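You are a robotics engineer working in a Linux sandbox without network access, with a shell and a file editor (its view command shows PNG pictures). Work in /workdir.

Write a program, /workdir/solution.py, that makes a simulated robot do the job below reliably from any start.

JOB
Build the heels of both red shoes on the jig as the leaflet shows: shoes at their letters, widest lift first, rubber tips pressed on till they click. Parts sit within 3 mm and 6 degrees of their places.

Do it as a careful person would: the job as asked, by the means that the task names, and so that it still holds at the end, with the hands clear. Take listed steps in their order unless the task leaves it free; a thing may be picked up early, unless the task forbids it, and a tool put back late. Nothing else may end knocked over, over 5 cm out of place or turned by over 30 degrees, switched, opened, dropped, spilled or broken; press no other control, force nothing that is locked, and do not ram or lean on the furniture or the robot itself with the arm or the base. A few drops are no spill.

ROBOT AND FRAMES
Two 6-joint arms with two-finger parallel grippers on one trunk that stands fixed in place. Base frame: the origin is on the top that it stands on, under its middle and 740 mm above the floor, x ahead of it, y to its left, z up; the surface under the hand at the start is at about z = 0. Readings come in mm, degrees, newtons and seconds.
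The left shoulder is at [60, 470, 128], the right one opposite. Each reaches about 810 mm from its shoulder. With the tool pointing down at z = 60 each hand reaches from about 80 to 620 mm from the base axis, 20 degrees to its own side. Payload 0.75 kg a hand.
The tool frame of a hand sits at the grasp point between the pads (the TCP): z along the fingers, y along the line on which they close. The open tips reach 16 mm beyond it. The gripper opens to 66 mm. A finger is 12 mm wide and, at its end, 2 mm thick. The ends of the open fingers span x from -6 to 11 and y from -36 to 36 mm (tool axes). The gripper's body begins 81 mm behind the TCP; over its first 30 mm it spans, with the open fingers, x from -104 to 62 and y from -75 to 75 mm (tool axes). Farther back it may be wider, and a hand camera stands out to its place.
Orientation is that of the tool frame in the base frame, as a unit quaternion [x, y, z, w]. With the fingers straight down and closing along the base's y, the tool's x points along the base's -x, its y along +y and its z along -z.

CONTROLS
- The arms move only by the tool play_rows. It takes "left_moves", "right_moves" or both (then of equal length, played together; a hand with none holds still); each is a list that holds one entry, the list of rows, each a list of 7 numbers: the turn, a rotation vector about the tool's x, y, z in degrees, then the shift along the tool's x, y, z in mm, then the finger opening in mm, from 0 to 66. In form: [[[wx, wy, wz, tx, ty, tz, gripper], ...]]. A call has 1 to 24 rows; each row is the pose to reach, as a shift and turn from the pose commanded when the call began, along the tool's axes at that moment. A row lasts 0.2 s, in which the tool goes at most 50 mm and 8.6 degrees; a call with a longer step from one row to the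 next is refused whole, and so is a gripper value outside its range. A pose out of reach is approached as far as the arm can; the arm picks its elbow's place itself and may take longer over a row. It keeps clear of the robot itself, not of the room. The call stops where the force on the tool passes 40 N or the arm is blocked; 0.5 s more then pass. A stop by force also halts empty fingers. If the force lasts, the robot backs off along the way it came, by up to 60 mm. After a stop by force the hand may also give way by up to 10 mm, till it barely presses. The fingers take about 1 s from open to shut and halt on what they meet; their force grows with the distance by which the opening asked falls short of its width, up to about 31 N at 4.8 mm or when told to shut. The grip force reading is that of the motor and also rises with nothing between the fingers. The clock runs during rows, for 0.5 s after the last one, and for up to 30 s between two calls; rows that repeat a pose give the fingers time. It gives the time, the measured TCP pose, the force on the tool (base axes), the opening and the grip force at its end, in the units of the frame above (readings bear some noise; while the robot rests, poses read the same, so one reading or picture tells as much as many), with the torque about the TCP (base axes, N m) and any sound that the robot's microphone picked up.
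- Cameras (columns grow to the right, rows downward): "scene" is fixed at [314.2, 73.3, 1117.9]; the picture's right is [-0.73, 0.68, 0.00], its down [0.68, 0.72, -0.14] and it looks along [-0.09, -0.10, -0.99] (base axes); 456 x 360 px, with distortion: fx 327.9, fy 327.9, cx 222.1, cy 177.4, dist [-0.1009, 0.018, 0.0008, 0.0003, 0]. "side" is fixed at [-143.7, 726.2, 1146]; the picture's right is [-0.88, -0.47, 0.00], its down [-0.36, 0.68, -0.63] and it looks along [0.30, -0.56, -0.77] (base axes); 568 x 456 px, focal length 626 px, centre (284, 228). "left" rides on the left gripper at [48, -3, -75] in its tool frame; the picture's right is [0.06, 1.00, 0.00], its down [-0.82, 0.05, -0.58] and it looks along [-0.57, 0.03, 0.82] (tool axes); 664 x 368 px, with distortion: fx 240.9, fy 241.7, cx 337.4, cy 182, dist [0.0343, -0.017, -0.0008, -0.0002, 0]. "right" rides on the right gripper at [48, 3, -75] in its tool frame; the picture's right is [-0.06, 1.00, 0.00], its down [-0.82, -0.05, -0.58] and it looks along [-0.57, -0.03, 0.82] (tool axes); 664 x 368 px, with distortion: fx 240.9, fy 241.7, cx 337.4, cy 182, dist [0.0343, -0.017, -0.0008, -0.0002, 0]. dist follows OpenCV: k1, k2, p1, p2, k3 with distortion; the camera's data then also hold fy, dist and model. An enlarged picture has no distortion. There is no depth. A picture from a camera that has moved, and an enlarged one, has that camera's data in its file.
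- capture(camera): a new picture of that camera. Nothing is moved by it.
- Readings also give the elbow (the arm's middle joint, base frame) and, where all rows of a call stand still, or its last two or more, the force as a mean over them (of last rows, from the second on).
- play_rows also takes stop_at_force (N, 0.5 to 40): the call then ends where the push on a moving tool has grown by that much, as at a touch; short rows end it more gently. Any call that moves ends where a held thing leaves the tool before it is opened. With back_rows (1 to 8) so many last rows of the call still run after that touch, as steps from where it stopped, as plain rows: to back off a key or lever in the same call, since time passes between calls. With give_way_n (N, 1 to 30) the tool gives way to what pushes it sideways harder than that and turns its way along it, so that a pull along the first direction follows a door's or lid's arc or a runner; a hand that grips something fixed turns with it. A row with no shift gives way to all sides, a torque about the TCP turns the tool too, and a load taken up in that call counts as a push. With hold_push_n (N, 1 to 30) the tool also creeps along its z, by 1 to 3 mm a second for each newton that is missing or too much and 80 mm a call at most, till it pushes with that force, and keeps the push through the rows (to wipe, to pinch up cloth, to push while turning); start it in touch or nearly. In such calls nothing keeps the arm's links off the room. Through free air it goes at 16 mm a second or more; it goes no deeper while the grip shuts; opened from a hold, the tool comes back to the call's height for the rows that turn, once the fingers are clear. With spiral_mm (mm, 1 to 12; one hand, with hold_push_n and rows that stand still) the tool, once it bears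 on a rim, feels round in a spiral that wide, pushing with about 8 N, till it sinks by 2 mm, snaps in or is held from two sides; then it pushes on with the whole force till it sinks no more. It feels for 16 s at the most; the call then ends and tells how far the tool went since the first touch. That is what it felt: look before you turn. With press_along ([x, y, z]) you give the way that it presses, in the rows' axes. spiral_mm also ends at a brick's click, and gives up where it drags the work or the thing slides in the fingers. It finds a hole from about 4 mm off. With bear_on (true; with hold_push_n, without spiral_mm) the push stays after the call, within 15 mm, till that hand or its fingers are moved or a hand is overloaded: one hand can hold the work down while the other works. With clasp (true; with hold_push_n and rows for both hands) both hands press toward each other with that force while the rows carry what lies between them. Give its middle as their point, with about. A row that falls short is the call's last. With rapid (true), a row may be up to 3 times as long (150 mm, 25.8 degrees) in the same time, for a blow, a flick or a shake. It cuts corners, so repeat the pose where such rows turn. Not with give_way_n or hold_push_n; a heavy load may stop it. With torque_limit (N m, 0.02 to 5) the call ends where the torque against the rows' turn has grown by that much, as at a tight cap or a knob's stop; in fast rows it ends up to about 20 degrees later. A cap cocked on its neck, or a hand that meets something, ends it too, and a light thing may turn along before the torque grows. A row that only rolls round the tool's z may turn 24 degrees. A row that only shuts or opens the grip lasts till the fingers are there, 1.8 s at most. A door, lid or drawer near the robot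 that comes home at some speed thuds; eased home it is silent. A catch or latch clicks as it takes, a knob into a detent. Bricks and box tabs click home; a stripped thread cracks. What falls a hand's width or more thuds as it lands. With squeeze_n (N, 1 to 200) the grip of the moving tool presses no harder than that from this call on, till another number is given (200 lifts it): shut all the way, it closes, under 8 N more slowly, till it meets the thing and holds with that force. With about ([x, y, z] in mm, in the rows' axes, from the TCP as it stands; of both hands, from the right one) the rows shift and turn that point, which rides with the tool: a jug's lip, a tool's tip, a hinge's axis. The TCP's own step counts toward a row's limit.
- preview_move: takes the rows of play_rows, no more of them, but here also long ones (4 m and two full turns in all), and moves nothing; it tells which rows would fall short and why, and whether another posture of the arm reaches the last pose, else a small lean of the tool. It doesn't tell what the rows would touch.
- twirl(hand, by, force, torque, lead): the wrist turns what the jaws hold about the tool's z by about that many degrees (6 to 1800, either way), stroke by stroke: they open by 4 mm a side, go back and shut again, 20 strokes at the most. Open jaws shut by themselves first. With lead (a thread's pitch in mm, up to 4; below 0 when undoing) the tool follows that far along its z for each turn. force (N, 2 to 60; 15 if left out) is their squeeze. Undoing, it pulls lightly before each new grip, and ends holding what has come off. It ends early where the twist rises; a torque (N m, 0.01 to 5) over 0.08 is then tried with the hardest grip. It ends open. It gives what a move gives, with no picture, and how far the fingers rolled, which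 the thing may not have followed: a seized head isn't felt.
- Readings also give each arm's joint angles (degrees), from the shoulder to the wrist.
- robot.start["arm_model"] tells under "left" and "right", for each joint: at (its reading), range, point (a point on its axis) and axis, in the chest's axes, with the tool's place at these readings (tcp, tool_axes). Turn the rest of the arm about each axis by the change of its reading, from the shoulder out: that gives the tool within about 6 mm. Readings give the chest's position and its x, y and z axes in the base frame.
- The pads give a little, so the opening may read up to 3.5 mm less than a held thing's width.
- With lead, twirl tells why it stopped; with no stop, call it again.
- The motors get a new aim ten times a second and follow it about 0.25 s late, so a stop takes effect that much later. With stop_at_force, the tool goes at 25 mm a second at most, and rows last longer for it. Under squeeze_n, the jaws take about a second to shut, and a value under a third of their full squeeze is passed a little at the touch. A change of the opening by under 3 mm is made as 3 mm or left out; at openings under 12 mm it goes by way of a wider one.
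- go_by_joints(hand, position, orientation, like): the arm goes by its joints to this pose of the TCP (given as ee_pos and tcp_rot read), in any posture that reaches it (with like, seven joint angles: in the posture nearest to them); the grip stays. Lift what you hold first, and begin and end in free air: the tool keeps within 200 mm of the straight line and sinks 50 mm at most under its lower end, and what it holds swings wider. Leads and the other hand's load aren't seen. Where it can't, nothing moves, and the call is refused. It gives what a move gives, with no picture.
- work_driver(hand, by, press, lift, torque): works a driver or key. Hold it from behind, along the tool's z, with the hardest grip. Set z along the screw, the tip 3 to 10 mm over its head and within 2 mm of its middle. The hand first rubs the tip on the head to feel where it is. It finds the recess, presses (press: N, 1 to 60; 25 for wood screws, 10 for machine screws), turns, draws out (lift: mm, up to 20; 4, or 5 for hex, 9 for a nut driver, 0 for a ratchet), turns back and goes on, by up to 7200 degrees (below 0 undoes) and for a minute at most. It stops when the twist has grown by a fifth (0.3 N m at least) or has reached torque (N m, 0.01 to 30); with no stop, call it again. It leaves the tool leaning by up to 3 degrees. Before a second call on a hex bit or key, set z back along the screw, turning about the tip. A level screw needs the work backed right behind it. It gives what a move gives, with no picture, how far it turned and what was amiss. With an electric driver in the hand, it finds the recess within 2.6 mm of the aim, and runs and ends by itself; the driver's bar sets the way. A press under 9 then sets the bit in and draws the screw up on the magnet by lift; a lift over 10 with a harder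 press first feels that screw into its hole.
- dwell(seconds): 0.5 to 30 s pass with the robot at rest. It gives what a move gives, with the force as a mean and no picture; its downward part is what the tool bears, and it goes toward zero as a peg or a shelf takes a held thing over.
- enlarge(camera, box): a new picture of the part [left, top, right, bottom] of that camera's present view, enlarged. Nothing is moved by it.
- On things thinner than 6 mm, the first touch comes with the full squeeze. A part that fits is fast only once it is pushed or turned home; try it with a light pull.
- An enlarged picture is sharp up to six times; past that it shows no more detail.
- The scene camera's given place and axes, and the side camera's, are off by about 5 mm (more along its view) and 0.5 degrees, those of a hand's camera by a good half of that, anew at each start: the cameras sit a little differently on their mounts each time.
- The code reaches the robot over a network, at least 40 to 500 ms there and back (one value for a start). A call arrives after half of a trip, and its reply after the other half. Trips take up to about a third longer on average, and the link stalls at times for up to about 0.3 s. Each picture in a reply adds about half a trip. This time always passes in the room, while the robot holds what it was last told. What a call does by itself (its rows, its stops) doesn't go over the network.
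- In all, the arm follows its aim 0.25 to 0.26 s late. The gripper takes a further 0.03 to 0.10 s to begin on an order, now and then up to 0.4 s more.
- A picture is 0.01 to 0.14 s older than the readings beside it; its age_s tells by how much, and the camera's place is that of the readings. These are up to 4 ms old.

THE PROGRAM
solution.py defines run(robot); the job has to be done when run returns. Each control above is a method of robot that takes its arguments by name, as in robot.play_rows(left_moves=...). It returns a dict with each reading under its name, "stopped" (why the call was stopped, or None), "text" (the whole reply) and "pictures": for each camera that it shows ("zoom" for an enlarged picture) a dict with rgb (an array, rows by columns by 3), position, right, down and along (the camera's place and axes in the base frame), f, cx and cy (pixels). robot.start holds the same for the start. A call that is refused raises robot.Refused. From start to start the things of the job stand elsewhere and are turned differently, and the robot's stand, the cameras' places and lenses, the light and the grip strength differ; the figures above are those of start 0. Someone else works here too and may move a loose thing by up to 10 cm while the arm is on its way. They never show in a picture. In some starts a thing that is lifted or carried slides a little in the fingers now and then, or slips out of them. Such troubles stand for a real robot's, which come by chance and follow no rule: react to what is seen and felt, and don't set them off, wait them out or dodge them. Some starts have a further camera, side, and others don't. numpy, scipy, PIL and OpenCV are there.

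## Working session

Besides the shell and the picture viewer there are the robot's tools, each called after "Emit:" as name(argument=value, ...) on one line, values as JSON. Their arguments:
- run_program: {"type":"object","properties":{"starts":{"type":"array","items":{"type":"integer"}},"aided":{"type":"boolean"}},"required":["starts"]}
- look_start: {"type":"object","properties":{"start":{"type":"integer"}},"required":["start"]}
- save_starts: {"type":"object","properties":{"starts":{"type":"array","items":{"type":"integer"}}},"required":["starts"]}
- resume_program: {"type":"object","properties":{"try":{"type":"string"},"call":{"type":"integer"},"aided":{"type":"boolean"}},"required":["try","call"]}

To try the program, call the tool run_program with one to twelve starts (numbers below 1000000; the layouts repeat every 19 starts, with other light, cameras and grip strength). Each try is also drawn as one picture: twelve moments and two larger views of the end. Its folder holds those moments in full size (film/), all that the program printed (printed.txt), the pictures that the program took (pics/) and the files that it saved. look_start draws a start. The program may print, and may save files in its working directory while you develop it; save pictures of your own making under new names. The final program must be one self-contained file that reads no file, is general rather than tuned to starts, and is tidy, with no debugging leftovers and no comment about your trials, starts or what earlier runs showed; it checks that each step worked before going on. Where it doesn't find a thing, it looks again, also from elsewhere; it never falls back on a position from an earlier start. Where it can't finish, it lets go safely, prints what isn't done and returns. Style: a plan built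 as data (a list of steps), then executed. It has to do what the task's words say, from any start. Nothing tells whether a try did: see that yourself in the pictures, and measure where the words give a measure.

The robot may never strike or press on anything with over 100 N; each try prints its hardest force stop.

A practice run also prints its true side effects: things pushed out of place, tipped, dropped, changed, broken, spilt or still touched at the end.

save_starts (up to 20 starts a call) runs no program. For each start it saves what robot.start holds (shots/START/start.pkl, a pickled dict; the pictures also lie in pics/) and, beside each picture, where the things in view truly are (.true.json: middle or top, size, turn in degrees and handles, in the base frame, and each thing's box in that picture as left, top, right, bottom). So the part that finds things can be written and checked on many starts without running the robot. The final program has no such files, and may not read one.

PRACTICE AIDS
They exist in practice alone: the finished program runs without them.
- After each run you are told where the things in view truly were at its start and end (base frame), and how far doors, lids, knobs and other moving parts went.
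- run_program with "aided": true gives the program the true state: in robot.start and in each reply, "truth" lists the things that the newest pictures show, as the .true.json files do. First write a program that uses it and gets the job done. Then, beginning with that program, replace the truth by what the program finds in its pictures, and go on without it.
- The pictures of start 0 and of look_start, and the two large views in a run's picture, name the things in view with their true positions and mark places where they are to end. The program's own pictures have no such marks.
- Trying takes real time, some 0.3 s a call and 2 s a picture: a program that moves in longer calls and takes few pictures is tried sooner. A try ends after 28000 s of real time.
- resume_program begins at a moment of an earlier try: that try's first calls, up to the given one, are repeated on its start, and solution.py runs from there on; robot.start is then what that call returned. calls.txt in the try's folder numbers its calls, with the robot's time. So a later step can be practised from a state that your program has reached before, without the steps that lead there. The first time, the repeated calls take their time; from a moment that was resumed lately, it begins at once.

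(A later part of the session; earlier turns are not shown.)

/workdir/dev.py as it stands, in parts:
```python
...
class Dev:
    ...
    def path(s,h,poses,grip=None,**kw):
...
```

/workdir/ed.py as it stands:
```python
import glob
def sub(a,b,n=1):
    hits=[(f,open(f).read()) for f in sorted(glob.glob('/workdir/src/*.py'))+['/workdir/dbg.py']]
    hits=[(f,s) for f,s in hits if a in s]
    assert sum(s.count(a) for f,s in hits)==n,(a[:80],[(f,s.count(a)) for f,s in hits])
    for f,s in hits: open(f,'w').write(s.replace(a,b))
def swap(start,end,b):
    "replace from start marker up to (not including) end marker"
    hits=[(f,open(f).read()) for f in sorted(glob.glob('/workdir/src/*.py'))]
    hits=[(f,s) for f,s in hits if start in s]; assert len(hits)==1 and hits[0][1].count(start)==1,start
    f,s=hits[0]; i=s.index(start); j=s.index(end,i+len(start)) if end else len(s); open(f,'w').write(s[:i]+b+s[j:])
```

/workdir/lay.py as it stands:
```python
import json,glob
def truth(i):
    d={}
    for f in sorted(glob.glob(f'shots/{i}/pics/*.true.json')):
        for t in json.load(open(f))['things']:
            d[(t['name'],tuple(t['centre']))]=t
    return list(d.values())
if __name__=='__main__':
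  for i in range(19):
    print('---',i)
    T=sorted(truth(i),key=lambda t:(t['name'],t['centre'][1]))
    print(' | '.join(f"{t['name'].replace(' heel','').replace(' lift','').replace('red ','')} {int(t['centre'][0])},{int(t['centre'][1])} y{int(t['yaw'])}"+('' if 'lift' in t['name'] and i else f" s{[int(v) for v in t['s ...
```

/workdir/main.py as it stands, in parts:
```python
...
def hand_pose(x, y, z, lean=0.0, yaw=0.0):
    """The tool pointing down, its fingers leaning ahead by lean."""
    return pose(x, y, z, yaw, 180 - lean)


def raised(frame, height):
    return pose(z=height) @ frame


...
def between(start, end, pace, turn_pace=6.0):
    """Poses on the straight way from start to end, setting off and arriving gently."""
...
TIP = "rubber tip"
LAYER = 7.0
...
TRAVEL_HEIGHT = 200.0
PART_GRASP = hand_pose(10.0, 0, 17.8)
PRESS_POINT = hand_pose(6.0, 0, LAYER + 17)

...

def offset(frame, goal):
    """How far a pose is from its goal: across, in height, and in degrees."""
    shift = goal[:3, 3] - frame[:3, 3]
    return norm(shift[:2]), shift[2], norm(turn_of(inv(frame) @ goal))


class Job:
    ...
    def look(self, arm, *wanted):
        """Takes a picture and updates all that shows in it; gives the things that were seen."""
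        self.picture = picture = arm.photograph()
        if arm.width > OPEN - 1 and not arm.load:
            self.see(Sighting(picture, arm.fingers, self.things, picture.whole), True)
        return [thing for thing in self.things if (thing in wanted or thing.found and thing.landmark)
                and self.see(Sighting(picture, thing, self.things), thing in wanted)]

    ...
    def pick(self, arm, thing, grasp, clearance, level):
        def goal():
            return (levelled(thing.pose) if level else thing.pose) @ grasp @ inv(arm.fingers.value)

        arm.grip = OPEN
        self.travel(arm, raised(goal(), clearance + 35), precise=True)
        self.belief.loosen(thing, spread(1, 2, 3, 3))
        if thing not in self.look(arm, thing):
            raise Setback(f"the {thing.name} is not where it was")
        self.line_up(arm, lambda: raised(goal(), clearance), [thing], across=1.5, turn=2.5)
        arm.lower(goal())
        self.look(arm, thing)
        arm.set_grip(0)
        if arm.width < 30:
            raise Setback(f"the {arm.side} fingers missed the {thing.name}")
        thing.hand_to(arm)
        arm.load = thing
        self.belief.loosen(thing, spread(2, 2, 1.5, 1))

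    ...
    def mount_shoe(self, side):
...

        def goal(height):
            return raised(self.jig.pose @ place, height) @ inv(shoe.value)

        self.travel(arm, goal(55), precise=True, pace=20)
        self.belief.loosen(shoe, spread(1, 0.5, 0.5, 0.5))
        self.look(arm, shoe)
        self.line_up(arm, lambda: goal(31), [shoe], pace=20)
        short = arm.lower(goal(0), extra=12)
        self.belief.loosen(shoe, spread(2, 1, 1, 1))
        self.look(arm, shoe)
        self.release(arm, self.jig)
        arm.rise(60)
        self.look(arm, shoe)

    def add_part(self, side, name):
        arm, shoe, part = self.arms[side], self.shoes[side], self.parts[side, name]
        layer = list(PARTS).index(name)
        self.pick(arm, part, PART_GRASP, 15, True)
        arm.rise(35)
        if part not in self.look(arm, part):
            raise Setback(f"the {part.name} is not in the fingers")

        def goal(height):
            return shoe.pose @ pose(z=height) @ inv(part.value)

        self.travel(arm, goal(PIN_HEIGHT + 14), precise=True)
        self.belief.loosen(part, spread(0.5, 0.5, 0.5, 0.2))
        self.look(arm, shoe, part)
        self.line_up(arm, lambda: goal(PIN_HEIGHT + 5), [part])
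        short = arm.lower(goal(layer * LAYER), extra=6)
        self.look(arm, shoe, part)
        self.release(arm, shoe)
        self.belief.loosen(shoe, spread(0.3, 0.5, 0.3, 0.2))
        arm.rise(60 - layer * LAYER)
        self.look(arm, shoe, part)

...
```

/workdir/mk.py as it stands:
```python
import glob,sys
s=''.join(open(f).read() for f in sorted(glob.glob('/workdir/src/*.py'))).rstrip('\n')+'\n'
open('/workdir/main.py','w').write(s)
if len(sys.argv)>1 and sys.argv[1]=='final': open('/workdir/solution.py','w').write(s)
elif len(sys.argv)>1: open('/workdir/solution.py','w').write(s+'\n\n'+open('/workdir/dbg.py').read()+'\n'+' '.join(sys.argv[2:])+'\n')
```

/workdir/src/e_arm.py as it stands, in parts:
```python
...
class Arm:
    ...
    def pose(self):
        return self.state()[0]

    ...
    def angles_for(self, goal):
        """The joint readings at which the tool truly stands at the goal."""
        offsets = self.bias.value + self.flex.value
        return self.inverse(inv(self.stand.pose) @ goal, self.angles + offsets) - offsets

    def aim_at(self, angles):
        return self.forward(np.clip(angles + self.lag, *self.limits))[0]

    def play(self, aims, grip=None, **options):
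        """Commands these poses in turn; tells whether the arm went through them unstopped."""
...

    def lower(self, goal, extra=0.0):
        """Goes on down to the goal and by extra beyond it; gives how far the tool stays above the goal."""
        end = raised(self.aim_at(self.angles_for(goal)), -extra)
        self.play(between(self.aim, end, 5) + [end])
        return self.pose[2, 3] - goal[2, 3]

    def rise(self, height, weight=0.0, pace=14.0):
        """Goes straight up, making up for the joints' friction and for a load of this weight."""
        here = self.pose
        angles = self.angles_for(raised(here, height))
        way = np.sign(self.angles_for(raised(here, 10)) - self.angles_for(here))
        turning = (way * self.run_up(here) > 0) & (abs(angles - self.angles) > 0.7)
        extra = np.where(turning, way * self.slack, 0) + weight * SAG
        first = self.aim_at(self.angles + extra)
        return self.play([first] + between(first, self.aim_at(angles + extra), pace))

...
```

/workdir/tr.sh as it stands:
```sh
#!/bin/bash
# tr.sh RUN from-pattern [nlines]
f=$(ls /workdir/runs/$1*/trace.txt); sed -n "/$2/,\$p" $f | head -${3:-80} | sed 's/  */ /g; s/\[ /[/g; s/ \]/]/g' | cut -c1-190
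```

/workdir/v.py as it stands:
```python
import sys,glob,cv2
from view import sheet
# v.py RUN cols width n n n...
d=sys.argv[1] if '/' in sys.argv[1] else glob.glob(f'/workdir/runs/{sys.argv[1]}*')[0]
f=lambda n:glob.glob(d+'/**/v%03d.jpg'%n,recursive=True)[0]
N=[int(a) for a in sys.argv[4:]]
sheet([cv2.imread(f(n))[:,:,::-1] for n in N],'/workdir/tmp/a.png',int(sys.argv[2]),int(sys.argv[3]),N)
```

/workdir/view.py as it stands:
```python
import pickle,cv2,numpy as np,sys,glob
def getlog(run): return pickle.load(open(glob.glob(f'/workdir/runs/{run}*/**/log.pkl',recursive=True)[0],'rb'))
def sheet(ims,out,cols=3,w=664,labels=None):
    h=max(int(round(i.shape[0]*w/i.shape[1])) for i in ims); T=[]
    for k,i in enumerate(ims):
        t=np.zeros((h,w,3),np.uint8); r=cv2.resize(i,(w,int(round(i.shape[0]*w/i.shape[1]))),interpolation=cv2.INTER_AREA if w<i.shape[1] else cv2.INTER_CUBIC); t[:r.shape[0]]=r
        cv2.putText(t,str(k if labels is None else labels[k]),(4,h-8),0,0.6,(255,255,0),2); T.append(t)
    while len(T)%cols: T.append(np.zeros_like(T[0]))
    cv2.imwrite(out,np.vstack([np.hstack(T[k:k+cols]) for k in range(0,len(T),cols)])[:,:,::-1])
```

View /workdir/start0/pics/000_side.png

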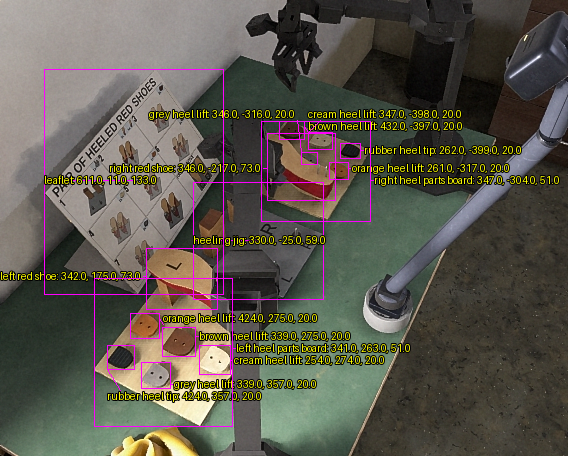

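View /workdir/runs/010_start0/film.png

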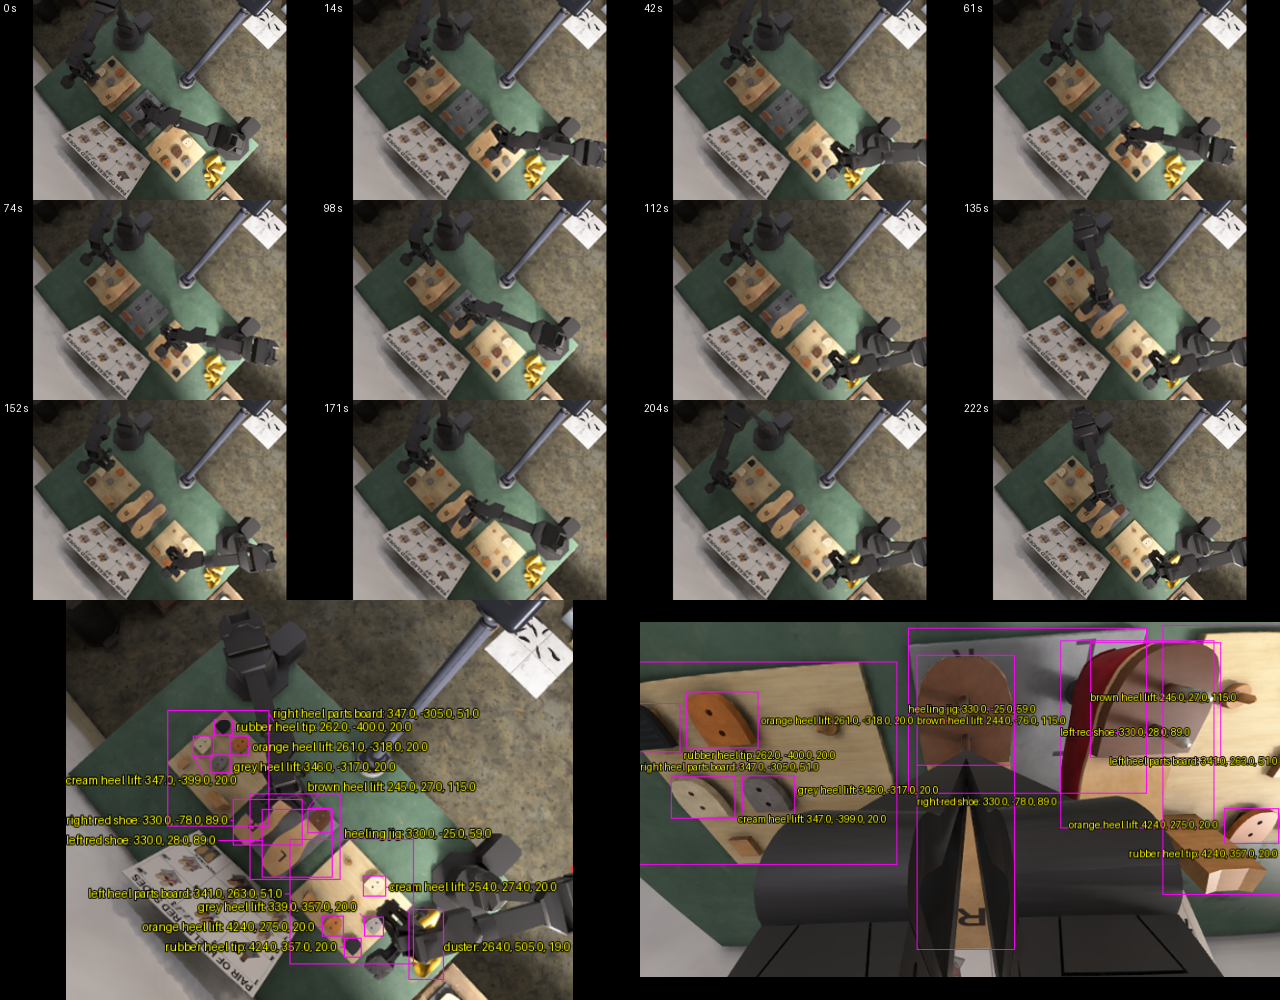

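```bash
cd /workdir && ./tr.sh 010 'STEP set the left' 150
```

```text
STEP set the left shoe on the jig call 22
 play left 14 t57 [315.3 163.9 167.2] ypr[-0.9 -12.3 0.2] trail [-0.9 -2. 6.1] F [0.7 -1.1 2.8] w 66.0 
PIC 8 left call 24 tool [315.1 164. 167.3] ypr[-0.9 -12.2 0.1] cpu 24
 + left shoe n95 sup0.89 sur0 col0.42 in room [259.3 169.6 95.9] ypr[-0.1 -0.2 0.1] sd [0.2 0.2 0.2 1.3 1.1 0.6]
 play left 10 t61 [316.4 166.6 130.6] ypr[0.2 -12.2 0.3] trail [-1.4 -2. 6.6] F [0.6 -2. 2.4] w 66.0 
PIC 9 left call 26 tool [316.3 166.6 130.5] ypr[0.2 -12.1 0.2] cpu 25
 + left shoe n98 sup0.97 sur2 col0.43 in room [259.4 169.6 95.8] ypr[-0.1 -0.1 0.] sd [0.1 0.1 0.2 1.3 1.1 0.5]
 play left 10 t64 [317.3 165. 128.8] ypr[-0.1 -12.1 -0.] trail [-1.4 -3. 5.5] F [-0.2 -0.7 2.5] w 66.0 
PIC 10 left call 28 tool [317.1 165.2 128.6] ypr[-0.1 -12. -0.1] cpu 25
 + left shoe n98 sup0.96 sur0 col0.43 in room [259.4 169.6 95.8] ypr[-0.1 -0.1 0.1] sd [0.1 0.1 0.2 1.3 1.1 0.4]
 play left 10 t68 [318.1 166.5 98.2] ypr[0. -12. 0.2] trail [-0.4 -2.9 5.7] F [-0.4 -1.3 2.7] w 66.0 
 == lower 0.2 miss [0.8 0.5 0.2]
PIC 11 left call 30 tool [317.6 166.7 98.5] ypr[-0. -12. 0.] cpu 26
 + left shoe n101 sup0.97 sur1 col0.44 in room [259.5 169.7 95.8] ypr[-0.1 -0.1 0.1] sd [0.1 0.1 0.2 1.3 1.1 0.4]
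 play left 1 t70 [317.9 166.5 97.5] ypr[0. -12. 0.2] trail [-0.5 -2.7 5.2] F [0.2 -0.9 5.1] w 51.3 
 play left 9 t72 [318. 166.6 168.] ypr[0.1 -12. -0.] trail [0. 0. 0.] F [-0.3 1.3 -2.] w 0.0 stopped in row 9 (left hand): the held thing left the tool; the commanded pose is now the measure
 play left 1 t74 [318.7 166.1 168.3] ypr[-0. -12.3 -0.3] trail [0.7 -0.5 0.3] F [-0.1 -0.2 -0.2] w 66.0 
 play left 5 t76 [262. 171.9 222.7] ypr[0.3 0.7 1.8] trail [0.1 0.7 -8.5] F [0.1 0.4 -3.1] w 66.0 
PIC 12 left call 35 tool [261.7 172.1 223.2] ypr[0.2 0.8 1.7] cpu 26
 - right board n17 sup0.59 sur0 col0.04
 + left shoe n139 sup0.78 sur2 col0.58 in room [258.5 165.3 112.6] ypr[2.5 5. 4.3] sd [0.3 0.3 0.2 1.3 1.1 0.8]
 play left 11 t81 [317.5 163.3 174.9] ypr[1.5 -7. 4.5] trail [-0.8 -3.4 4.] F [0.2 -1.2 1.9] w 66.0 
PIC 13 left call 37 tool [317.1 163.4 175.] ypr[1.6 -7. 4.3] cpu 29
 + left shoe n95 sup0.87 sur0 col0.42 in room [258.7 165.6 113.3] ypr[2.4 5.2 4.4] sd [0.2 0.2 0.2 1.3 1.1 0.6]
 play left 10 t84 [317. 163.9 142.2] ypr[1.5 -6.7 4.5] trail [-0.2 -4.1 4.4] F [-1.3 0.1 2.9] w 66.0 
PIC 14 left call 39 tool [316.6 163.7 142.1] ypr[1.6 -6.6 4.4] cpu 29
 + left shoe n102 sup0.96 sur1 col0.42 in room [258.8 165.6 113.4] ypr[2.4 5.3 4.5] sd [0.1 0.1 0.2 1.3 1.1 0.5]
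 play left 10 t88 [317.8 164.6 110.8] ypr[1.8 -6.7 4.6] trail [1.2 -4.2 5.4] F [0.8 -1.2 1.5] w 66.0 
 == lower 1.1 miss [1.1 0.2 1.1]
PIC 15 left call 41 tool [317.7 164.6 111.] ypr[1.7 -6.7 4.5] cpu 30
 + left shoe n100 sup0.96 sur2 col0.44 in room [258.8 165.6 113.3] ypr[2.4 5.3 4.5] sd [0.1 0.1 0.2 1.3 1.1 0.4]
 play left 1 t90 [317.4 164.9 109.9] ypr[1.8 -6.6 4.6] trail [1.1 -3.8 4.6] F [0. -0.6 5.7] w 51.3 
 play left 9 t92 [318. 165. 179.1] ypr[1.4 -6.3 4.7] trail [-2. -0.5 -13.3] F [-1.4 -1.2 -8.5] w 51.3 
PIC 16 left call 44 tool [318.2 164.8 179.6] ypr[1.3 -6.4 4.5] cpu 30
 + left shoe n95 sup0.91 sur0 col0.42 in hand [-57.3 3.5 9.7] ypr[-0.4 12. -0.2] sd [0.2 0.2 0.2 0.6 0.6 0.6]
 play left 17 t98 [302.6 19.6 165.1] ypr[-0.1 -11.8 0.8] trail [-2.7 -2.8 0.7] F [0.1 -0.6 -1.2] w 51.3 
PIC 17 left call 46 tool [302.5 19.5 164.9] ypr[-0.1 -11.7 0.6] cpu 31
 + left shoe n94 sup0.88 sur1 col0.41 in hand [-57.1 3.5 10.] ypr[-0.4 12.3 -0.3] sd [0.2 0.2 0.2 0.6 0.6 0.6]
 play left 10 t101 [303.9 18.7 146.1] ypr[-0.2 -12.2 0.1] trail [-2.2 -3.1 1.1] F [0.4 -1.9 -0.3] w 51.3 
PIC 18 left call 48 tool [303.4 18.8 146.3] ypr[-0.3 -12.2 0.] cpu 32
 + left shoe n92 sup0.91 sur3 col0.41 in hand [-57.1 3.5 10.1] ypr[-0.4 12.4 -0.3] sd [0.2 0.2 0.2 0.6 0.6 0.6]
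 play left 12 t104 [305.4 19.8 114.6] ypr[-0. -13.1 0.2] trail [-0.2 -2.4 13.2] F [-1.1 0.4 14.7] w 51.3 
 == lower -0.0 miss [2. 0.8 -0.]
PIC 19 left call 50 tool [305.4 19.8 114.7] ypr[-0. -13.1 0.] cpu 32
 + left shoe n93 sup0.94 sur1 col0.42 in hand [-57.1 3. 10.8] ypr[0.2 12.9 0.] sd [0.2 0.2 0.2 0.6 0.6 0.6]
 play left 1 t106 [306. 17.4 107.2] ypr[0.1 -12.9 0.1] trail [0.3 -4.7 5.7] F [0.2 -0.9 3.4] w 66.0 
 play left 8 t108 [307.8 17. 163.9] ypr[-0.3 -13.3 0.7] trail [-1.5 -0.7 -13.] F [-0.7 0.2 -3.8] w 66.0 
PIC 20 left call 53 tool [307.6 16.9 164.3] ypr[-0.3 -13.3 0.6] cpu 32
 + left shoe n94 sup0.99 sur0 col0.42 in jig [-83.1 51.1 111.9] ypr[0.8 -0.1 -0.] sd [0.2 0.2 0.1 0.5 0.4 0.8]
 play left 12 t112 [291. 328.9 236.9] ypr[0.5 -0.2 -0.2] trail [1.6 -4.2 -1.3] F [3.3 -2.9 1.6] w 66.0 
STEP set the right shoe on the jig call 54
 play right 14 t115 [319.3 -221.5 160.9] ypr[1.1 -11.7 -1.5] trail [0. 0.5 1.2] F [0.7 0.5 2.2] w 66.0 
PIC 21 right call 56 tool [319.6 -221.4 161.] ypr[1.2 -11.7 -1.5] cpu 33
 + right shoe n102 sup0.88 sur0 col0.41 in room [261.4 -222.6 94.7] ypr[0.5 -0.2 -0.5] sd [0.2 0.2 0.2 1.3 1.1 0.5]
 play right 10 t119 [320.4 -218.7 129.7] ypr[0.4 -12.2 -0.4] trail [1.1 0.2 2.2] F [-0.5 0. 1.9] w 66.0 
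PIC 22 right call 58 tool [320.8 -218.6 129.6] ypr[0.5 -12.1 -0.4] cpu 34
 + right shoe n104 sup0.91 sur4 col0.41 in room [261.6 -222.4 94.4] ypr[0.6 -0.2 -0.5] sd [0.1 0.1 0.2 1.3 1.1 0.5]
 play right 10 t122 [318.9 -217.1 128.4] ypr[0.8 -12.1 -0.5] trail [0.4 1.2 2.2] F [0.4 1.8 2.5] w 66.0 
PIC 23 right call 60 tool [319.2 -217.1 128.5] ypr[0.8 -12. -0.5] cpu 34
 + right shoe n105 sup0.89 sur1 col0.41 in room [261.7 -222.3 94.3] ypr[0.6 -0.2 -0.5] sd [0.1 0.1 0.2 1.3 1. 0.4]
 play right 10 t125 [319.8 -218.8 96.1] ypr[0.4 -12.1 -0.3] trail [0.6 0.6 2.] F [0.3 0.4 2.] w 66.0 
 == lower -0.2 miss [0.1 -0.8 -0.2]
PIC 24 right call 62 tool [320.2 -218.9 96.3] ypr[0.5 -12. -0.4] cpu 34
 + right shoe n90 sup0.90 sur2 col0.40 in room [261.6 -222.2 94.3] ypr[0.6 -0.2 -0.4] sd [0.1 0.1 0.2 1.3 1. 0.4]
 play right 1 t127 [319.3 -219.3 95.2] ypr[0.3 -11.8 -0.5] trail [0.1 0.5 1.] F [-0.3 1.4 5.] w 51.3 
 play right 9 t130 [318.6 -220.4 164.] ypr[0.4 -11.5 -0.8] trail [-2.2 -2.9 -15.7] F [-1.4 -0.2 -6.8] w 51.3 
PIC 25 right call 65 tool [318.9 -220.2 163.9] ypr[0.5 -11.4 -0.8] cpu 35
 + right shoe n83 sup0.88 sur1 col0.41 in hand [-57.2 -4.3 11.] ypr[0.9 11.5 0.9] sd [0.2 0.2 0.2 0.6 0.6 0.6]
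 play right 17 t134 [300.7 -80.2 163.5] ypr[-1.2 -10.8 -1.5] trail [-2.5 -0.3 -2.7] F [0.3 1.5 -0.2] w 51.3 
PIC 26 right call 67 tool [301. -79.9 163.4] ypr[-1.1 -10.7 -1.6] cpu 36
 + right shoe n82 sup0.90 sur0 col0.41 in hand [-57.2 -4.3 11.2] ypr[0.9 11.7 1.] sd [0.2 0.2 0.2 0.6 0.6 0.6]
 play right 10 t138 [302.9 -78.1 144.3] ypr[-1. -11.8 -1.] trail [-2.9 0.1 -2.5] F [1.5 1.8 -0.7] w 51.3 
PIC 27 right call 69 tool [303.4 -78.1 144.2] ypr[-0.9 -11.7 -0.9] cpu 36
 + right shoe n82 sup0.94 sur4 col0.42 in hand [-57.2 -4.3 11.3] ypr[0.9 11.7 1.] sd [0.2 0.2 0.2 0.6 0.6 0.6]
 play right 12 t141 [304.3 -78.8 112.1] ypr[-1.2 -12.2 -0.6] trail [-1.8 -0.3 8.5] F [-3.3 -1.6 16.2] w 51.3 
 == lower -1.0 miss [1.2 -0.2 -1.]
PIC 28 right call 71 tool [304.9 -78.6 111.9] ypr[-1.1 -12.2 -0.6] cpu 36
 + right shoe n81 sup0.95 sur0 col0.43 in hand [-57.1 -4.3 11.5] ypr[0.9 11.8 1.] sd [0.2 0.2 0.2 0.6 0.6 0.6]
 play right 1 t143 [304.6 -78.2 104.4] ypr[-1.2 -12.2 -0.7] trail [-1.5 0.3 0.8] F [-0.3 1.6 1.6] w 66.0 
 play right 8 t145 [307.2 -78.5 162.1] ypr[-1.2 -12.3 -1.5] trail [-1.3 -2.3 -15.8] F [0.5 -0.5 -3.8] w 66.0 
PIC 29 right call 74 tool [307.9 -78.6 162.1] ypr[-1.1 -12.2 -1.4] cpu 37
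 + right shoe n102 sup0.91 sur0 col0.41 in jig [-81.6 -52. 110.8] ypr[-0.2 -0.3 -0.2] sd [0.5 0.3 0.3 1.7 1.8 2.4]
 play right 10 t148 [292.8 -329.8 241.4] ypr[-0.5 -0.4 0.1] trail [1.4 0.7 -2.2] F [4.1 2.9 2.9] w 66.0 
STEP put the brown lift on the left shoe call 75
 play left 17 t152 [354.3 269. 85.7] ypr[1.1 -0.5 -0.6] trail [2. -4. 4.2] F [0. -1.5 1.5] w 66.0 
PIC 30 left call 77 tool [354.3 269.1 85.9] ypr[1. -0.5 -0.7] cpu 37
 + left brown lift n79 sup0.97 sur0 col0.57 in room [342.9 269.6 15.8] ypr[-0. -1.7 -0.] sd [0.7 0.7 0.5 2.3 1.9 1.8]
 play left 10 t156 [353.7 269. 48.9] ypr[-0.1 -0.2 -0.1] trail [3.3 -5. 4.4] F [0.3 -0.5 2.4] w 66.0 
PIC 31 left call 79 tool [353.6 268.7 48.7] ypr[-0.1 -0.2 -0.2] cpu 38
 + left brown lift n82 sup0.93 sur1 col0.57 in room [343. 269.6 15.5] ypr[-0. -1.6 -0.1] sd [0.5 0.5 0.4 2.2 1.8 1.7]
 play left 7 t158 [352.1 268.8 33.] ypr[-0. 0.4 -0.1] trail [2.6 -5.8 4.] F [0.4 -0.8 2.3] w 66.0 
 == lower -0.2 miss [-0.9 -0.8 -0.2]
PIC 32 left call 81 tool [351.8 268.8 33.2] ypr[-0.1 0.3 -0.2] cpu 38
 + left brown lift n83 sup0.94 sur3 col0.57 in room [343.3 269.5 15.8] ypr[0. -1.2 0.1] sd [0.4 0.4 0.4 2.2 1.8 1.7]
 play left 1 t160 [352.4 268.6 32.9] ypr[-0.1 0.4 -0.1] trail [2.6 -5.9 3.8] F [1.1 -1.1 6.] w 53.1 
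 play left 6 t162 [351.8 268.1 63.2] ypr[-0.5 0.9 0.] trail [-3.5 -1.1 -8.6] F [-1.2 0. -3.9] w 53.1 
PIC 33 left call 84 tool [351.5 268.1 63.6] ypr[-0.4 0.9 -0.1] cpu 38
 + left brown lift n71 sup0.76 sur1 col0.57 in hand [-8.8 -0.1 -17.4] ypr[0.2 -2.1 0.4] sd [0.5 0.5 0.3 0.6 0.6 0.6]
 play left 23 t167 [256.3 23.5 173.8] ypr[0.2 1.8 0.4] trail [-0.6 -2. 3.2] F [-1.8 3.2 -1.1] w 53.1 
PIC 34 left call 86 tool [256.1 23.5 173.8] ypr[0.3 1.8 0.3] cpu 39
 + left shoe n83 sup0.96 sur3 col0.35 in jig [-83.1 51.2 112.3] ypr[0.7 -0.1 0.] sd [0.2 0.1 0.1 0.4 0.4 0.6]
 + left brown lift n71 sup0.77 sur0 col0.67 in hand [-8.8 -0.1 -17.5] ypr[0.1 -2.1 0.6] sd [0.5 0.4 0.3 0.6 0.6 0.6]
 play left 10 t171 [255.8 21.2 168.4] ypr[0.2 1.9 -1.] trail [-0.5 -3.2 4.3] F [-1.5 0. 1.4] w 53.1 
PIC 35 left call 88 tool [255.6 21. 168.6] ypr[0.2 1.9 -1.1] cpu 39
 + left brown lift n71 sup0.77 sur0 col0.68 in hand [-8.8 -0.1 -17.5] ypr[0.1 -2.2 0.5] sd [0.4 0.4 0.3 0.6 0.6 0.6]
 play left 10 t174 [254.6 23. 165.7] ypr[0.1 2.2 -0.3] trail [-1.4 -2.5 2.7] F [-1.7 4.2 -1.2] w 53.1 
PIC 36 left call 90 tool [254.3 23. 166.1] ypr[0.1 2.3 -0.4] cpu 40
 + left brown lift n71 sup0.76 sur0 col0.67 in hand [-8.8 -0.1 -17.5] ypr[0.1 -2.3 0.5] sd [0.4 0.3 0.3 0.6 0.6 0.6]
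 play left 10 t177 [255.6 21.8 169.] ypr[0.1 2. -1.] trail [-1.3 -3.1 4.4] F [-1.5 2.5 0.] w 53.1 
PIC 37 left call 92 tool [255.4 21.9 169.2] ypr[0.1 2. -1.] cpu 40
 + left brown lift n71 sup0.77 sur0 col0.68 in hand [-8.8 -0.1 -17.5] ypr[0.1 -2.3 0.5] sd [0.3 0.3 0.3 0.6 0.6 0.6]
 play left 13 t181 [256.1 22.6 129.8] ypr[0.1 2.3 -1.] trail [-0.6 -3.3 10.2] F [-0.3 0.2 8.6] w 53.1 
 == lower -0.1 miss [0.6 0.3 -0.1]
PIC 38 left call 94 tool [256. 22.6 130.] ypr[0. 2.2 -1.1] cpu 41
 + left shoe n64 sup0.83 sur8 col0.23 in jig [-83.2 51.5 112.1] ypr[0.6 -0.1 -0.] sd [0.1 0.1 0.1 0.2 0.2 0.2]
 + left brown lift n62 sup0.69 sur4 col0.66 in hand [-8.8 -0.1 -17.5] ypr[0.1 -2.5 0.5] sd [0.3 0.3 0.3 0.6 0.6 0.6]
 play left 1 t183 [256.3 22.4 123.8] ypr[-0.1 2.2 -0.6] trail [-0. -3.5 4.6] F [1.1 -1.4 2.4] w 66.0 
 play left 8 t185 [257.4 21.8 178.6] ypr[-0.7 2.6 -0.2] trail [-1.8 -0.5 -6.9] F [-1.8 4.8 -3.5] w 66.0 
PIC 39 left call 97 tool [257.4 21.9 179.1] ypr[-0.8 2.6 -0.3] cpu 41
 + left shoe n133 sup0.96 sur2 col0.46 in jig [-83.3 51.8 112.] ypr[0.1 -0.1 -0.2] sd [0.2 0.1 0.1 0.2 0.2 0.3]
 + left brown lift n68 sup0.91 sur5 col0.75 in left shoe [-0.2 -0.4 0.4] ypr[1.1 -0.6 2.6] sd [0.8 1. 0.3 0.2 0.2 0.4]
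 play left 11 t189 [290.1 327.5 236.1] ypr[-0.4 0.7 -0.8] trail [1.4 -4.3 -0.2] F [3.2 -3.9 2.] w 66.0 
STEP put the brown lift on the right shoe call 98
 play right 19 t193 [444.9 -404. 86.8] ypr[-0.7 -0.1 0.7] trail [1.4 2. 1.2] F [-1.6 0.5 0.6] w 66.0 
PIC 40 right call 100 tool [445.2 -404.2 86.6] ypr[-0.6 -0.1 0.8] cpu 42
 + right brown lift n79 sup0.87 sur1 col0.49 in room [429.7 -404.5 15.3] ypr[0.6 -1.2 -0.3] sd [0.7 0.7 0.5 2.5 2. 1.9]
 play right 10 t197 [440. -405.5 48.5] ypr[0.4 0.2 0.1] trail [1.9 0.8 1.7] F [-0.3 -0.5 1.6] w 66.0 
PIC 41 right call 102 tool [440.6 -405.1 48.1] ypr[0.5 0.1 0.2] cpu 43
 + right brown lift n83 sup0.95 sur4 col0.44 in room [429.7 -403.6 15.] ypr[0.4 -1.4 -0.1] sd [0.4 0.5 0.4 2.4 1.9 1.8]
 play right 10 t200 [439.1 -402.3 46.3] ypr[0.7 0.4 0.2] trail [1.3 1.9 0.6] F [-1.9 0.7 1.4] w 66.0 
PIC 42 right call 104 tool [439.5 -402.3 45.6] ypr[0.8 0.5 0.2] cpu 43
 + right brown lift n83 sup0.96 sur4 col0.47 in room [429.7 -403.9 15.] ypr[0.5 -1.4 -0.1] sd [0.4 0.5 0.4 2.4 1.9 1.8]
 play right 6 t202 [441.5 -402.3 35.5] ypr[0.8 0. 0.1] trail [3.2 3.2 3.5] F [0.2 0.9 1.3] w 66.0 
 == lower 3.0 miss [1.9 1.3 3.]
PIC 43 right call 106 tool [441.6 -402.4 35.3] ypr[0.8 0.1 0.2] cpu 43
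 + right brown lift n81 sup1.00 sur4 col0.45 in room [429.7 -403.7 15.2] ypr[0.5 -1.3 -0.1] sd [0.3 0.4 0.4 2.4 1.9 1.8]
 play right 1 t204 [441.7 -403. 34.7] ypr[0.4 0.1 0.2] trail [3.2 2.4 2.7] F [-0.3 0.6 3.4] w 52.8 
 play right 6 t206 [442.1 -404.4 68.5] ypr[0.5 0.4 -0.2] trail [-3.7 -0.4 -9.8] F [-0.5 -0.5 -3.5] w 52.8 
PIC 44 right call 109 tool [442.3 -404.2 68.2] ypr[0.6 0.5 -0.1] cpu 44
 + right brown lift n72 sup0.86 sur0 col0.46 in hand [-12.3 -0.2 -19.4] ypr[-0.1 -2. -0.2] sd [0.5 0.4 0.3 0.6 0.6 0.6]
 play right 26 t213 [257.6 -84.8 175.3] ypr[-0.8 1.2 -1.] trail [-1.7 -1.5 -2.3] F [-2.7 -2.5 -1.] w 51.9 
PIC 45 right call 112 tool [258. -84.7 175.1] ypr[-0.7 1.2 -0.9] cpu 44
 + right board n63 sup0.68 sur1 col0.26 in room [343.7 -310.2 -0.1] ypr[0.5 -0. 0.1] sd [0.1 0.1 0.4 2.3 1.7 0.4]
 + right shoe n85 sup0.86 sur9 col0.39 in jig [-83.3 -51.7 112.1] ypr[-0.1 -0.1 0.] sd [0.1 0.1 0. 0.2 0.2 0.2]
 + right brown lift n73 sup0.59 sur3 col0.63 in hand [-12.6 -0.3 -19.5] ypr[-0.7 -1.6 -0.1] sd [0.5 0.5 0.4 0.6 0.6 0.6]
 play right 10 t216 [259.7 -80.6 172.4] ypr[0.1 1.3 0.9] trail [-0.4 -1.2 0.8] F [0.7 1.3 1.5] w 51.9 
PIC 46 right call 114 tool [259.8 -80.3 171.9] ypr[0.1 1.5 0.9] cpu 45
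 + right board n55 sup0.69 sur2 col0.20 in room [344.2 -310.2 -0.1] ypr[0.4 -0. 0.] sd [0.1 0.1 0.2 1.4 1.1 0.4]
 + right brown lift n71 sup0.58 sur1 col0.64 in hand [-12.7 -0.3 -19.5] ypr[-0.9 -1.5 0.2] sd [0.5 0.4 0.4 0.6 0.6 0.6]
 play right 10 t220 [256.8 -79.7 167.] ypr[0.3 1.4 -0.2] trail [-2. -0.2 -1.6] F [-0.9 0.5 1.5] w 51.9 
```

Emit:
save_starts(starts=[21,24,36,40,43,55])

```text
shots/21: start.pkl, pics/000_scene.true.json, pics/000_right.true.json, pics/000_left.true.json, pics/000_side.true.json
shots/24: start.pkl, pics/000_scene.true.json, pics/000_right.true.json, pics/000_left.true.json, pics/000_side.true.json
shots/36: start.pkl, pics/000_scene.true.json, pics/000_right.true.json, pics/000_left.true.json, pics/000_side.true.json
shots/40: start.pkl, pics/000_scene.true.json, pics/000_right.true.json, pics/000_left.true.json, pics/000_side.true.json
shots/43: start.pkl, pics/000_scene.true.json, pics/000_right.true.json, pics/000_left.true.json, pics/000_side.true.json
shots/55: start.pkl, pics/000_scene.true.json, pics/000_right.true.json, pics/000_left.true.json, pics/000_side.true.json
```

```bash
cd /workdir && python - <<'E'
from ed import *
sub('''PART_GRASP = hand_pose(10.0, 0, 17.8)
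''','''FINGER_REACH = 16.7
''')
sub('''def offset(frame, goal):''','''def part_grasp(name):
    return hand_pose(10.0, 0, FINGER_REACH - (0.0 if name == TIP else 2.5))


def offset(frame, goal):''')
sub('self.pick(arm, part, PART_GRASP, 15, True)','self.pick(arm, part, part_grasp(name), 17, True)')
swap('    def lower(self, goal','    def rise(','''    def lower(self, goal, extra=0.0):
        """Goes on down to the goal, pushing by up to extra beyond it; gives how far the tool stays above it."""
        end = self.aim_at(self.angles_for(goal))
        self.play(between(self.aim, end, 5) + [end])
        while (short := self.pose[2, 3] - goal[2, 3]) > 0.8 and extra > 0:
            push = min(short + 0.3, extra)
            extra -= push
            self.play([raised(self.aim, -push * part) for part in (0.5, 1, 1)])
        return short

''')
sub('''        arm.lower(goal())
        self.look(arm, thing)''','''        arm.lower(goal(), extra=4)
        self.look(arm, thing)''')
sub('short = arm.lower(goal(0), extra=12)','short = arm.lower(goal(-1), extra=10)')
sub('''        short = arm.lower(goal(layer * LAYER), extra=6)''','''        below = max(0, FINGER_REACH - part.value[2, 3])
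        short = arm.lower(goal(layer * LAYER + below + 0.5), extra=5)''')
E
python mk.py dev; python - <<'E'
import sys; sys.path.insert(0,'/workdir')
import os; os.chdir('/workdir')
from lay import truth
for i in (2,21,40,5,24,43,17,36,55):
    try: print(i,[(t['name'][:5],t['centre'],t['yaw'],t.get('tilt')) for t in truth(i) if 'shoe' in t['name']])
    except Exception as e: print(i,e)
E
```

```text
2 [('left ', [314.0, 243.0, 67.0], -1.0, 6), ('right', [303.0, -77.0, 33.0], -147.0, 68)]
21 [('left ', [314.0, 243.0, 67.0], -1.0, 6), ('right', [303.0, -77.0, 33.0], -147.0, 68)]
40 [('left ', [314.0, 243.0, 67.0], -1.0, 6), ('right', [303.0, -77.0, 33.0], -147.0, 68)]
5 [('left ', [339.0, 266.0, 73.0], -1.0, 0), ('right', [305.0, -87.0, 36.0], 10.0, 35)]
24 [('left ', [338.0, 266.0, 73.0], -1.0, 0), ('right', [305.0, -87.0, 36.0], 10.0, 35)]
43 [('left ', [339.0, 266.0, 73.0], -1.0, 0), ('right', [305.0, -87.0, 36.0], 10.0, 35)]
17 [('left ', [346.0, 168.0, 73.0], 3.0, 0), ('right', [257.0, -166.0, 29.0], -158.0, 66)]
36 [('left ', [346.0, 168.0, 73.0], 3.0, 0), ('right', [257.0, -166.0, 29.0], -158.0, 66)]
55 [('left ', [346.0, 168.0, 73.0], 3.0, 0), ('right', [257.0, -166.0, 29.0], -158.0, 66)]
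```

Emit:
run_program(starts=[1], aided=true)

```text
start 1: the program ran to its end; ended at 183 s after 95 calls; force stops 0; side effects: heel lift l0 is still touched; picture: runs/012_start1/film.png
truly, at the start (base frame, mm): heeling jig middle [330.0, 75.0, 59.0], turned -90.0 degrees; left red shoe middle [343.0, 246.0, 73.0], turned -2.0 degrees; brown heel lift middle [345.0, 345.0, 20.0], turned -2.0 degrees; cream heel lift middle [260.0, 349.0, 20.0], turned -2.0 degrees; orange heel lift middle [430.0, 342.0, 20.0], turned -2.0 degrees; grey heel lift middle [349.0, 427.0, 20.0], turned -2.0 degrees; right red shoe middle [327.0, -114.0, 73.0], turned 7.0 degrees; brown heel lift middle [432.0, -283.0, 20.0], turned 7.0 degrees; cream heel lift middle [348.0, -294.0, 20.0], turned 7.0 degrees; orange heel lift middle [253.0, -223.0, 20.0], turned 7.0 degrees; grey heel lift middle [338.0, -212.0, 20.0], turned 7.0 degrees; rubber heel tip middle [434.0, 424.0, 20.0], turned -2.0 degrees; rubber heel tip middle [264.0, -304.0, 20.0], turned 7.0 degrees; right heel parts board middle [338.0, -200.0, 51.0], turned -83.0 degrees; left heel parts board middle [347.0, 333.0, 51.0], turned -92.0 degrees; leaflet middle [614.0, -9.0, 133.0], turned -94.0 degrees
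truly, at the end (base frame, mm): heeling jig middle [330.0, 75.0, 59.0], turned -90.0 degrees; left red shoe middle [330.0, 127.0, 89.0], turned 0.0 degrees; brown heel lift middle [246.0, 126.0, 149.0], turned 0.0 degrees; cream heel lift middle [260.0, 349.0, 20.0], turned -2.0 degrees; orange heel lift middle [430.0, 342.0, 20.0], turned -2.0 degrees; grey heel lift middle [349.0, 427.0, 20.0], turned -2.0 degrees; right red shoe middle [337.0, 40.0, 80.0], turned -11.0 degrees; brown heel lift middle [432.0, -283.0, 20.0], turned 7.0 degrees; cream heel lift middle [348.0, -294.0, 20.0], turned 7.0 degrees; orange heel lift middle [253.0, -223.0, 20.0], turned 7.0 degrees; grey heel lift middle [338.0, -213.0, 20.0], turned 7.0 degrees; rubber heel tip middle [434.0, 424.0, 20.0], turned -2.0 degrees; rubber heel tip middle [264.0, -305.0, 20.0], turned 7.0 degrees; left heel parts board middle [346.0, 333.0, 51.0], turned -92.0 degrees; right heel parts board middle [338.0, -201.0, 51.0], turned -83.0 degrees; leaflet middle [614.0, -9.0, 133.0], turned -94.0 degrees
not done: put the brown lift on the left shoe - the left brown lift is not where it was
```

```bash
cd /workdir && ./tr.sh 012 'STEP set the right' 75 | grep -v '^PIC'
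```

```text
STEP set the right shoe on the jig call 51
 play right 16 t107 [317.5 -98.2 165.3] ypr[9. -12. -1.4] trail [-1.3 3.3 4.1] F [0.7 -0.5 2.7] w 65.9 
 + jig n89 sup0.64 sur1 col0.21 in room [345. 90.3 0.2] ypr[0.7 -0. 0.] sd [0.1 0.1 0.2 1.2 1.1 0.3]
 + right shoe n101 sup0.90 sur1 col0.39 in room [262.1 -109.7 94.5] ypr[8.1 -0.3 -0.4] sd [0.2 0.2 0.2 1.3 1.1 0.6]
 play right 10 t110 [319.1 -99.5 130.3] ypr[8.2 -12.2 0.] trail [-0.8 2.4 5.5] F [1.4 1.6 1.8] w 65.9 
 + jig n81 sup0.69 sur2 col0.19 in room [344.9 90.1 0.2] ypr[0.7 -0. -0.] sd [0.1 0.1 0.2 1.2 1.1 0.3]
 + right shoe n103 sup0.88 sur3 col0.39 in room [261.8 -109.4 94.5] ypr[8. -0.3 -0.3] sd [0.1 0.1 0.2 1.3 1.1 0.5]
 play right 10 t114 [317.1 -97.3 128.] ypr[7.7 -12.3 -0.2] trail [-2. 3. 5.] F [0.7 1.5 2.3] w 65.9 
 + right shoe n104 sup0.85 sur1 col0.41 in room [261.9 -109.4 94.5] ypr[8. -0.3 -0.3] sd [0.1 0.1 0.2 1.3 1.1 0.5]
 play right 10 t117 [319.3 -98.3 96.2] ypr[7.9 -12.2 -0.4] trail [-1. 3. 4.7] F [-0.5 -0.4 2.6] w 65.9 
 == lower -0.3 miss [0.8 -0.4 -0.3]
 - jig n57 sup0.51 sur2 col0.12
 + right shoe n90 sup0.92 sur2 col0.40 in room [261.7 -109.4 94.5] ypr[8. -0.2 -0.3] sd [0.1 0.1 0.2 1.3 1.1 0.5]
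 play right 1 t119 [319.2 -98.4 95.7] ypr[7.9 -12.1 -0.5] trail [-1.2 3.1 3.8] F [-0.5 -0.2 2.3] w 51.2 
 play right 8 t121 [320.5 -98.7 166.6] ypr[8.7 -11.9 -1.] trail [-2.8 -0.8 -13.5] F [0.1 0.6 -6.9] w 51.2 
 + right shoe n84 sup0.92 sur0 col0.40 in hand [-57.5 -3.8 11.6] ypr[0.6 11.9 0.5] sd [0.2 0.2 0.2 0.6 0.6 0.6]
 play right 16 t127 [322.4 40.5 162.] ypr[0.7 -11.8 -1.3] trail [-1.4 2.7 -0.3] F [-0.7 -0.6 -1.9] w 50.8 
 + right shoe n81 sup0.74 sur6 col0.33 in hand [-57.4 -3.8 11.9] ypr[-0.2 13.6 -0.1] sd [0.2 0.2 0.2 0.6 0.6 0.6]
 play right 10 t131 [317.8 41.3 145.5] ypr[0.8 -13.2 0.1] trail [-3.2 2.9 0.3] F [-0.1 -0.8 -0.4] w 50.8 
 + right shoe n81 sup0.60 sur8 col0.34 in hand [-57.3 -3.7 12.3] ypr[-0.2 13.8 -0.1] sd [0.2 0.2 0.2 0.6 0.6 0.6]
 play right 11 t134 [319.3 40.2 143.2] ypr[1.2 -13.7 -0.4] trail [-3.9 1.4 -1.6] F [-1.3 -3.8 -2.7] w 50.7 
 + right shoe n81 sup0.57 sur2 col0.32 in hand [-57.4 -3.7 12.4] ypr[-0.2 13.9 -0.1] sd [0.2 0.2 0.2 0.6 0.6 0.6]
 play right 11 t137 [321.3 42.1 142.8] ypr[1. -13.8 -0.3] trail [-2.6 1.9 -3.6] F [-3.4 -8.5 -5.6] w 50.7 
 + right shoe n80 sup0.59 sur2 col0.34 in hand [-57.4 -3.6 12.6] ypr[-0.3 13.9 -0.1] sd [0.2 0.2 0.2 0.6 0.6 0.6]
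 play right 11 t141 [318.8 42.2 145.5] ypr[0.7 -14.2 0.6] trail [-3.9 2.4 -3.1] F [1.4 3. 0.2] w 50.7 
 + right shoe n80 sup0.59 sur3 col0.33 in hand [-57.3 -3.6 12.6] ypr[-0.3 14. -0.1] sd [0.2 0.2 0.2 0.6 0.6 0.6]
 play right 10 t144 [324.2 44.3 120.4] ypr[-0.2 -14.6 1.5] trail [0.1 5. 4.2] F [2.6 10.2 5.5] w 50.7 
 play right 3 t145 [324.3 44.5 119.9] ypr[-0.4 -15.1 2.1] trail [0.1 5.1 11.4] F [3.4 10.5 10.5] w 50.7 
 play right 3 t146 [324.3 44.6 119.8] ypr[-0.4 -15.1 2.2] trail [0.1 5.2 13.5] F [1.5 6.6 9.3] w 50.7 
 == lower 6.9 miss [4.2 3. 6.9]
 - right shoe n78 sup0.96 sur73 col0.38
 play right 1 t148 [323.3 42.7 110.9] ypr[-0.1 -14.6 1.] trail [-0.8 3.3 4.8] F [1.4 3.5 1.8] w 65.9 
 play right 8 t151 [324.5 43.5 180.2] ypr[0.1 -15.1 1.6] trail [-3.4 1.8 0.5] F [-5. -11.1 -3.9] w 65.7 
 - right shoe n97 sup0.46 sur6 col0.32
 play right 13 t155 [292. -331.9 240.5] ypr[-0.8 -0.5 0.7] trail [1.4 0.5 -1.3] F [2.6 2.6 1.9] w 65.7 
STEP put the brown lift on the left shoe call 80
 play left 17 t159 [368.7 359.6 84.] ypr[-0.6 0.1 -0.8] trail [0.5 -4.1 3.5] F [-0.3 -0.6 2.7] w 65.9 
 + left brown lift n81 sup0.90 sur1 col0.50 in room [357.9 361.7 15.1] ypr[-2. -1.3 -0.1] sd [0.7 0.7 0.5 2.4 1.8 1.7]
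 play left 10 t163 [368.4 361. 47.4] ypr[-1.7 -0.1 -0.2] trail [1.7 -3.9 4.4] F [0.2 -1.6 2.4] w 65.9 
 + left brown lift n83 sup0.92 sur2 col0.47 in room [357.6 361.6 14.6] ypr[-2. -1.3 -0.3] sd [0.5 0.5 0.4 2.3 1.7 1.6]
 play left 7 t165 [368. 361.6 28.6] ypr[-2. -0.1 0.1] trail [2.7 -2.9 4.1] F [0.7 -0.5 2.4] w 65.9 
 == lower -0.2 miss [0.7 0.9 -0.2]
 + left brown lift n83 sup0.95 sur1 col0.51 in room [357.5 361.5 14.6] ypr[-1.9 -1. -0.3] sd [0.3 0.4 0.4 2.3 1.7 1.6]
 play left 1 t167 [367.2 361.6 27.9] ypr[-1.9 0.1 0.1] trail [1.8 -2.9 3.3] F [-0.3 -0.7 5.4] w 53.3 
 play left 6 t169 [365. 364.5 59.4] ypr[-1.9 0.7 0.7] trail [-4.2 0.1 -4.7] F [0.3 -0.1 -3.6] w 53.3 
 + left brown lift n71 sup0.87 sur1 col0.41 in hand [-9.7 0.5 -13.7] ypr[-0.3 -1.5 -0.4] sd [0.4 0.4 0.3 0.6 0.6 0.6]
 play left 22 t174 [273.1 140.9 170.9] ypr[1.7 0.4 1.5] trail [-1.8 -0.7 4.8] F [-0.1 -1.6 2.2] w 53.1 
 + left shoe n84 sup0.94 sur3 col0.34 in jig [-81.8 50.6 111.1] ypr[0.3 0.1 0.2] sd [0.2 0.1 0.1 0.4 0.3 0.7]
 - right shoe n67 sup0.24 sur5 col0.04
 - left brown lift n72 sup0.46 sur6 col0.51
 play left 10 t178 [272.7 138.7 161.8] ypr[1.3 1.7 0.2] trail [-1.4 -1.3 4.5] F [-0.1 -0.7 2.4] w 53.1 
 - right shoe n74 sup0.27 sur7 col0.04
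 + left brown lift n72 sup0.60 sur13 col0.46 in hand [-10.9 1. -14.2] ypr[0.5 -2.2 -0.3] sd [0.5 0.4 0.4 0.6 0.6 0.6]
 play left 10 t183 [271.9 138.4 164.1] ypr[0.5 2.2 0.9] trail [-2.4 -1.8 5.1] F [0.1 -0.9 1.2] w 52.9 
 - right shoe n72 sup0.24 sur10 col0.06
 - left brown lift n72 sup0.53 sur3 col0.49
```

```bash
cd /workdir && grep -n '^PIC\|^STEP' runs/012*/trace.txt | cut -c1-50 | sed -n 22,48p | awk '{printf "%s %s %s | ", $2,$3,$5}'; python v.py 012 2 800 24 25 28 29 35 37
```

```text
set the shoe | 16 right 53 | 17 right 55 | 18 right 57 | 19 right 59 | 20 right 62 | 21 right 64 | 22 right 66 | 23 right 68 | 24 right 70 | 25 right 72 | 26 right 76 | 27 right 79 | put the lift | 28 left 82 | 29 left 84 | 30 left 86 | 31 left 89 | 32 left 91 | 33 left 93 | 34 left 95 | Traceback (most recent call last):
  File "/workdir/v.py", line 7, in <module>
    sheet([cv2.imread(f(n))[:,:,::-1] for n in N],'/workdir/tmp/a.png',int(sys.argv[2]),int(sys.argv[3]),N)
                      ~^^^
  File "/workdir/v.py", line 5, in <lambda>
    f=lambda n:glob.glob(d+'/**/v%03d.jpg'%n,recursive=True)[0]
               ~~~~~~~~~~~~~~~~~~~~~~~~~~~~~~~~~~~~~~~~~~~~~^^^
IndexError: list index out of range
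```

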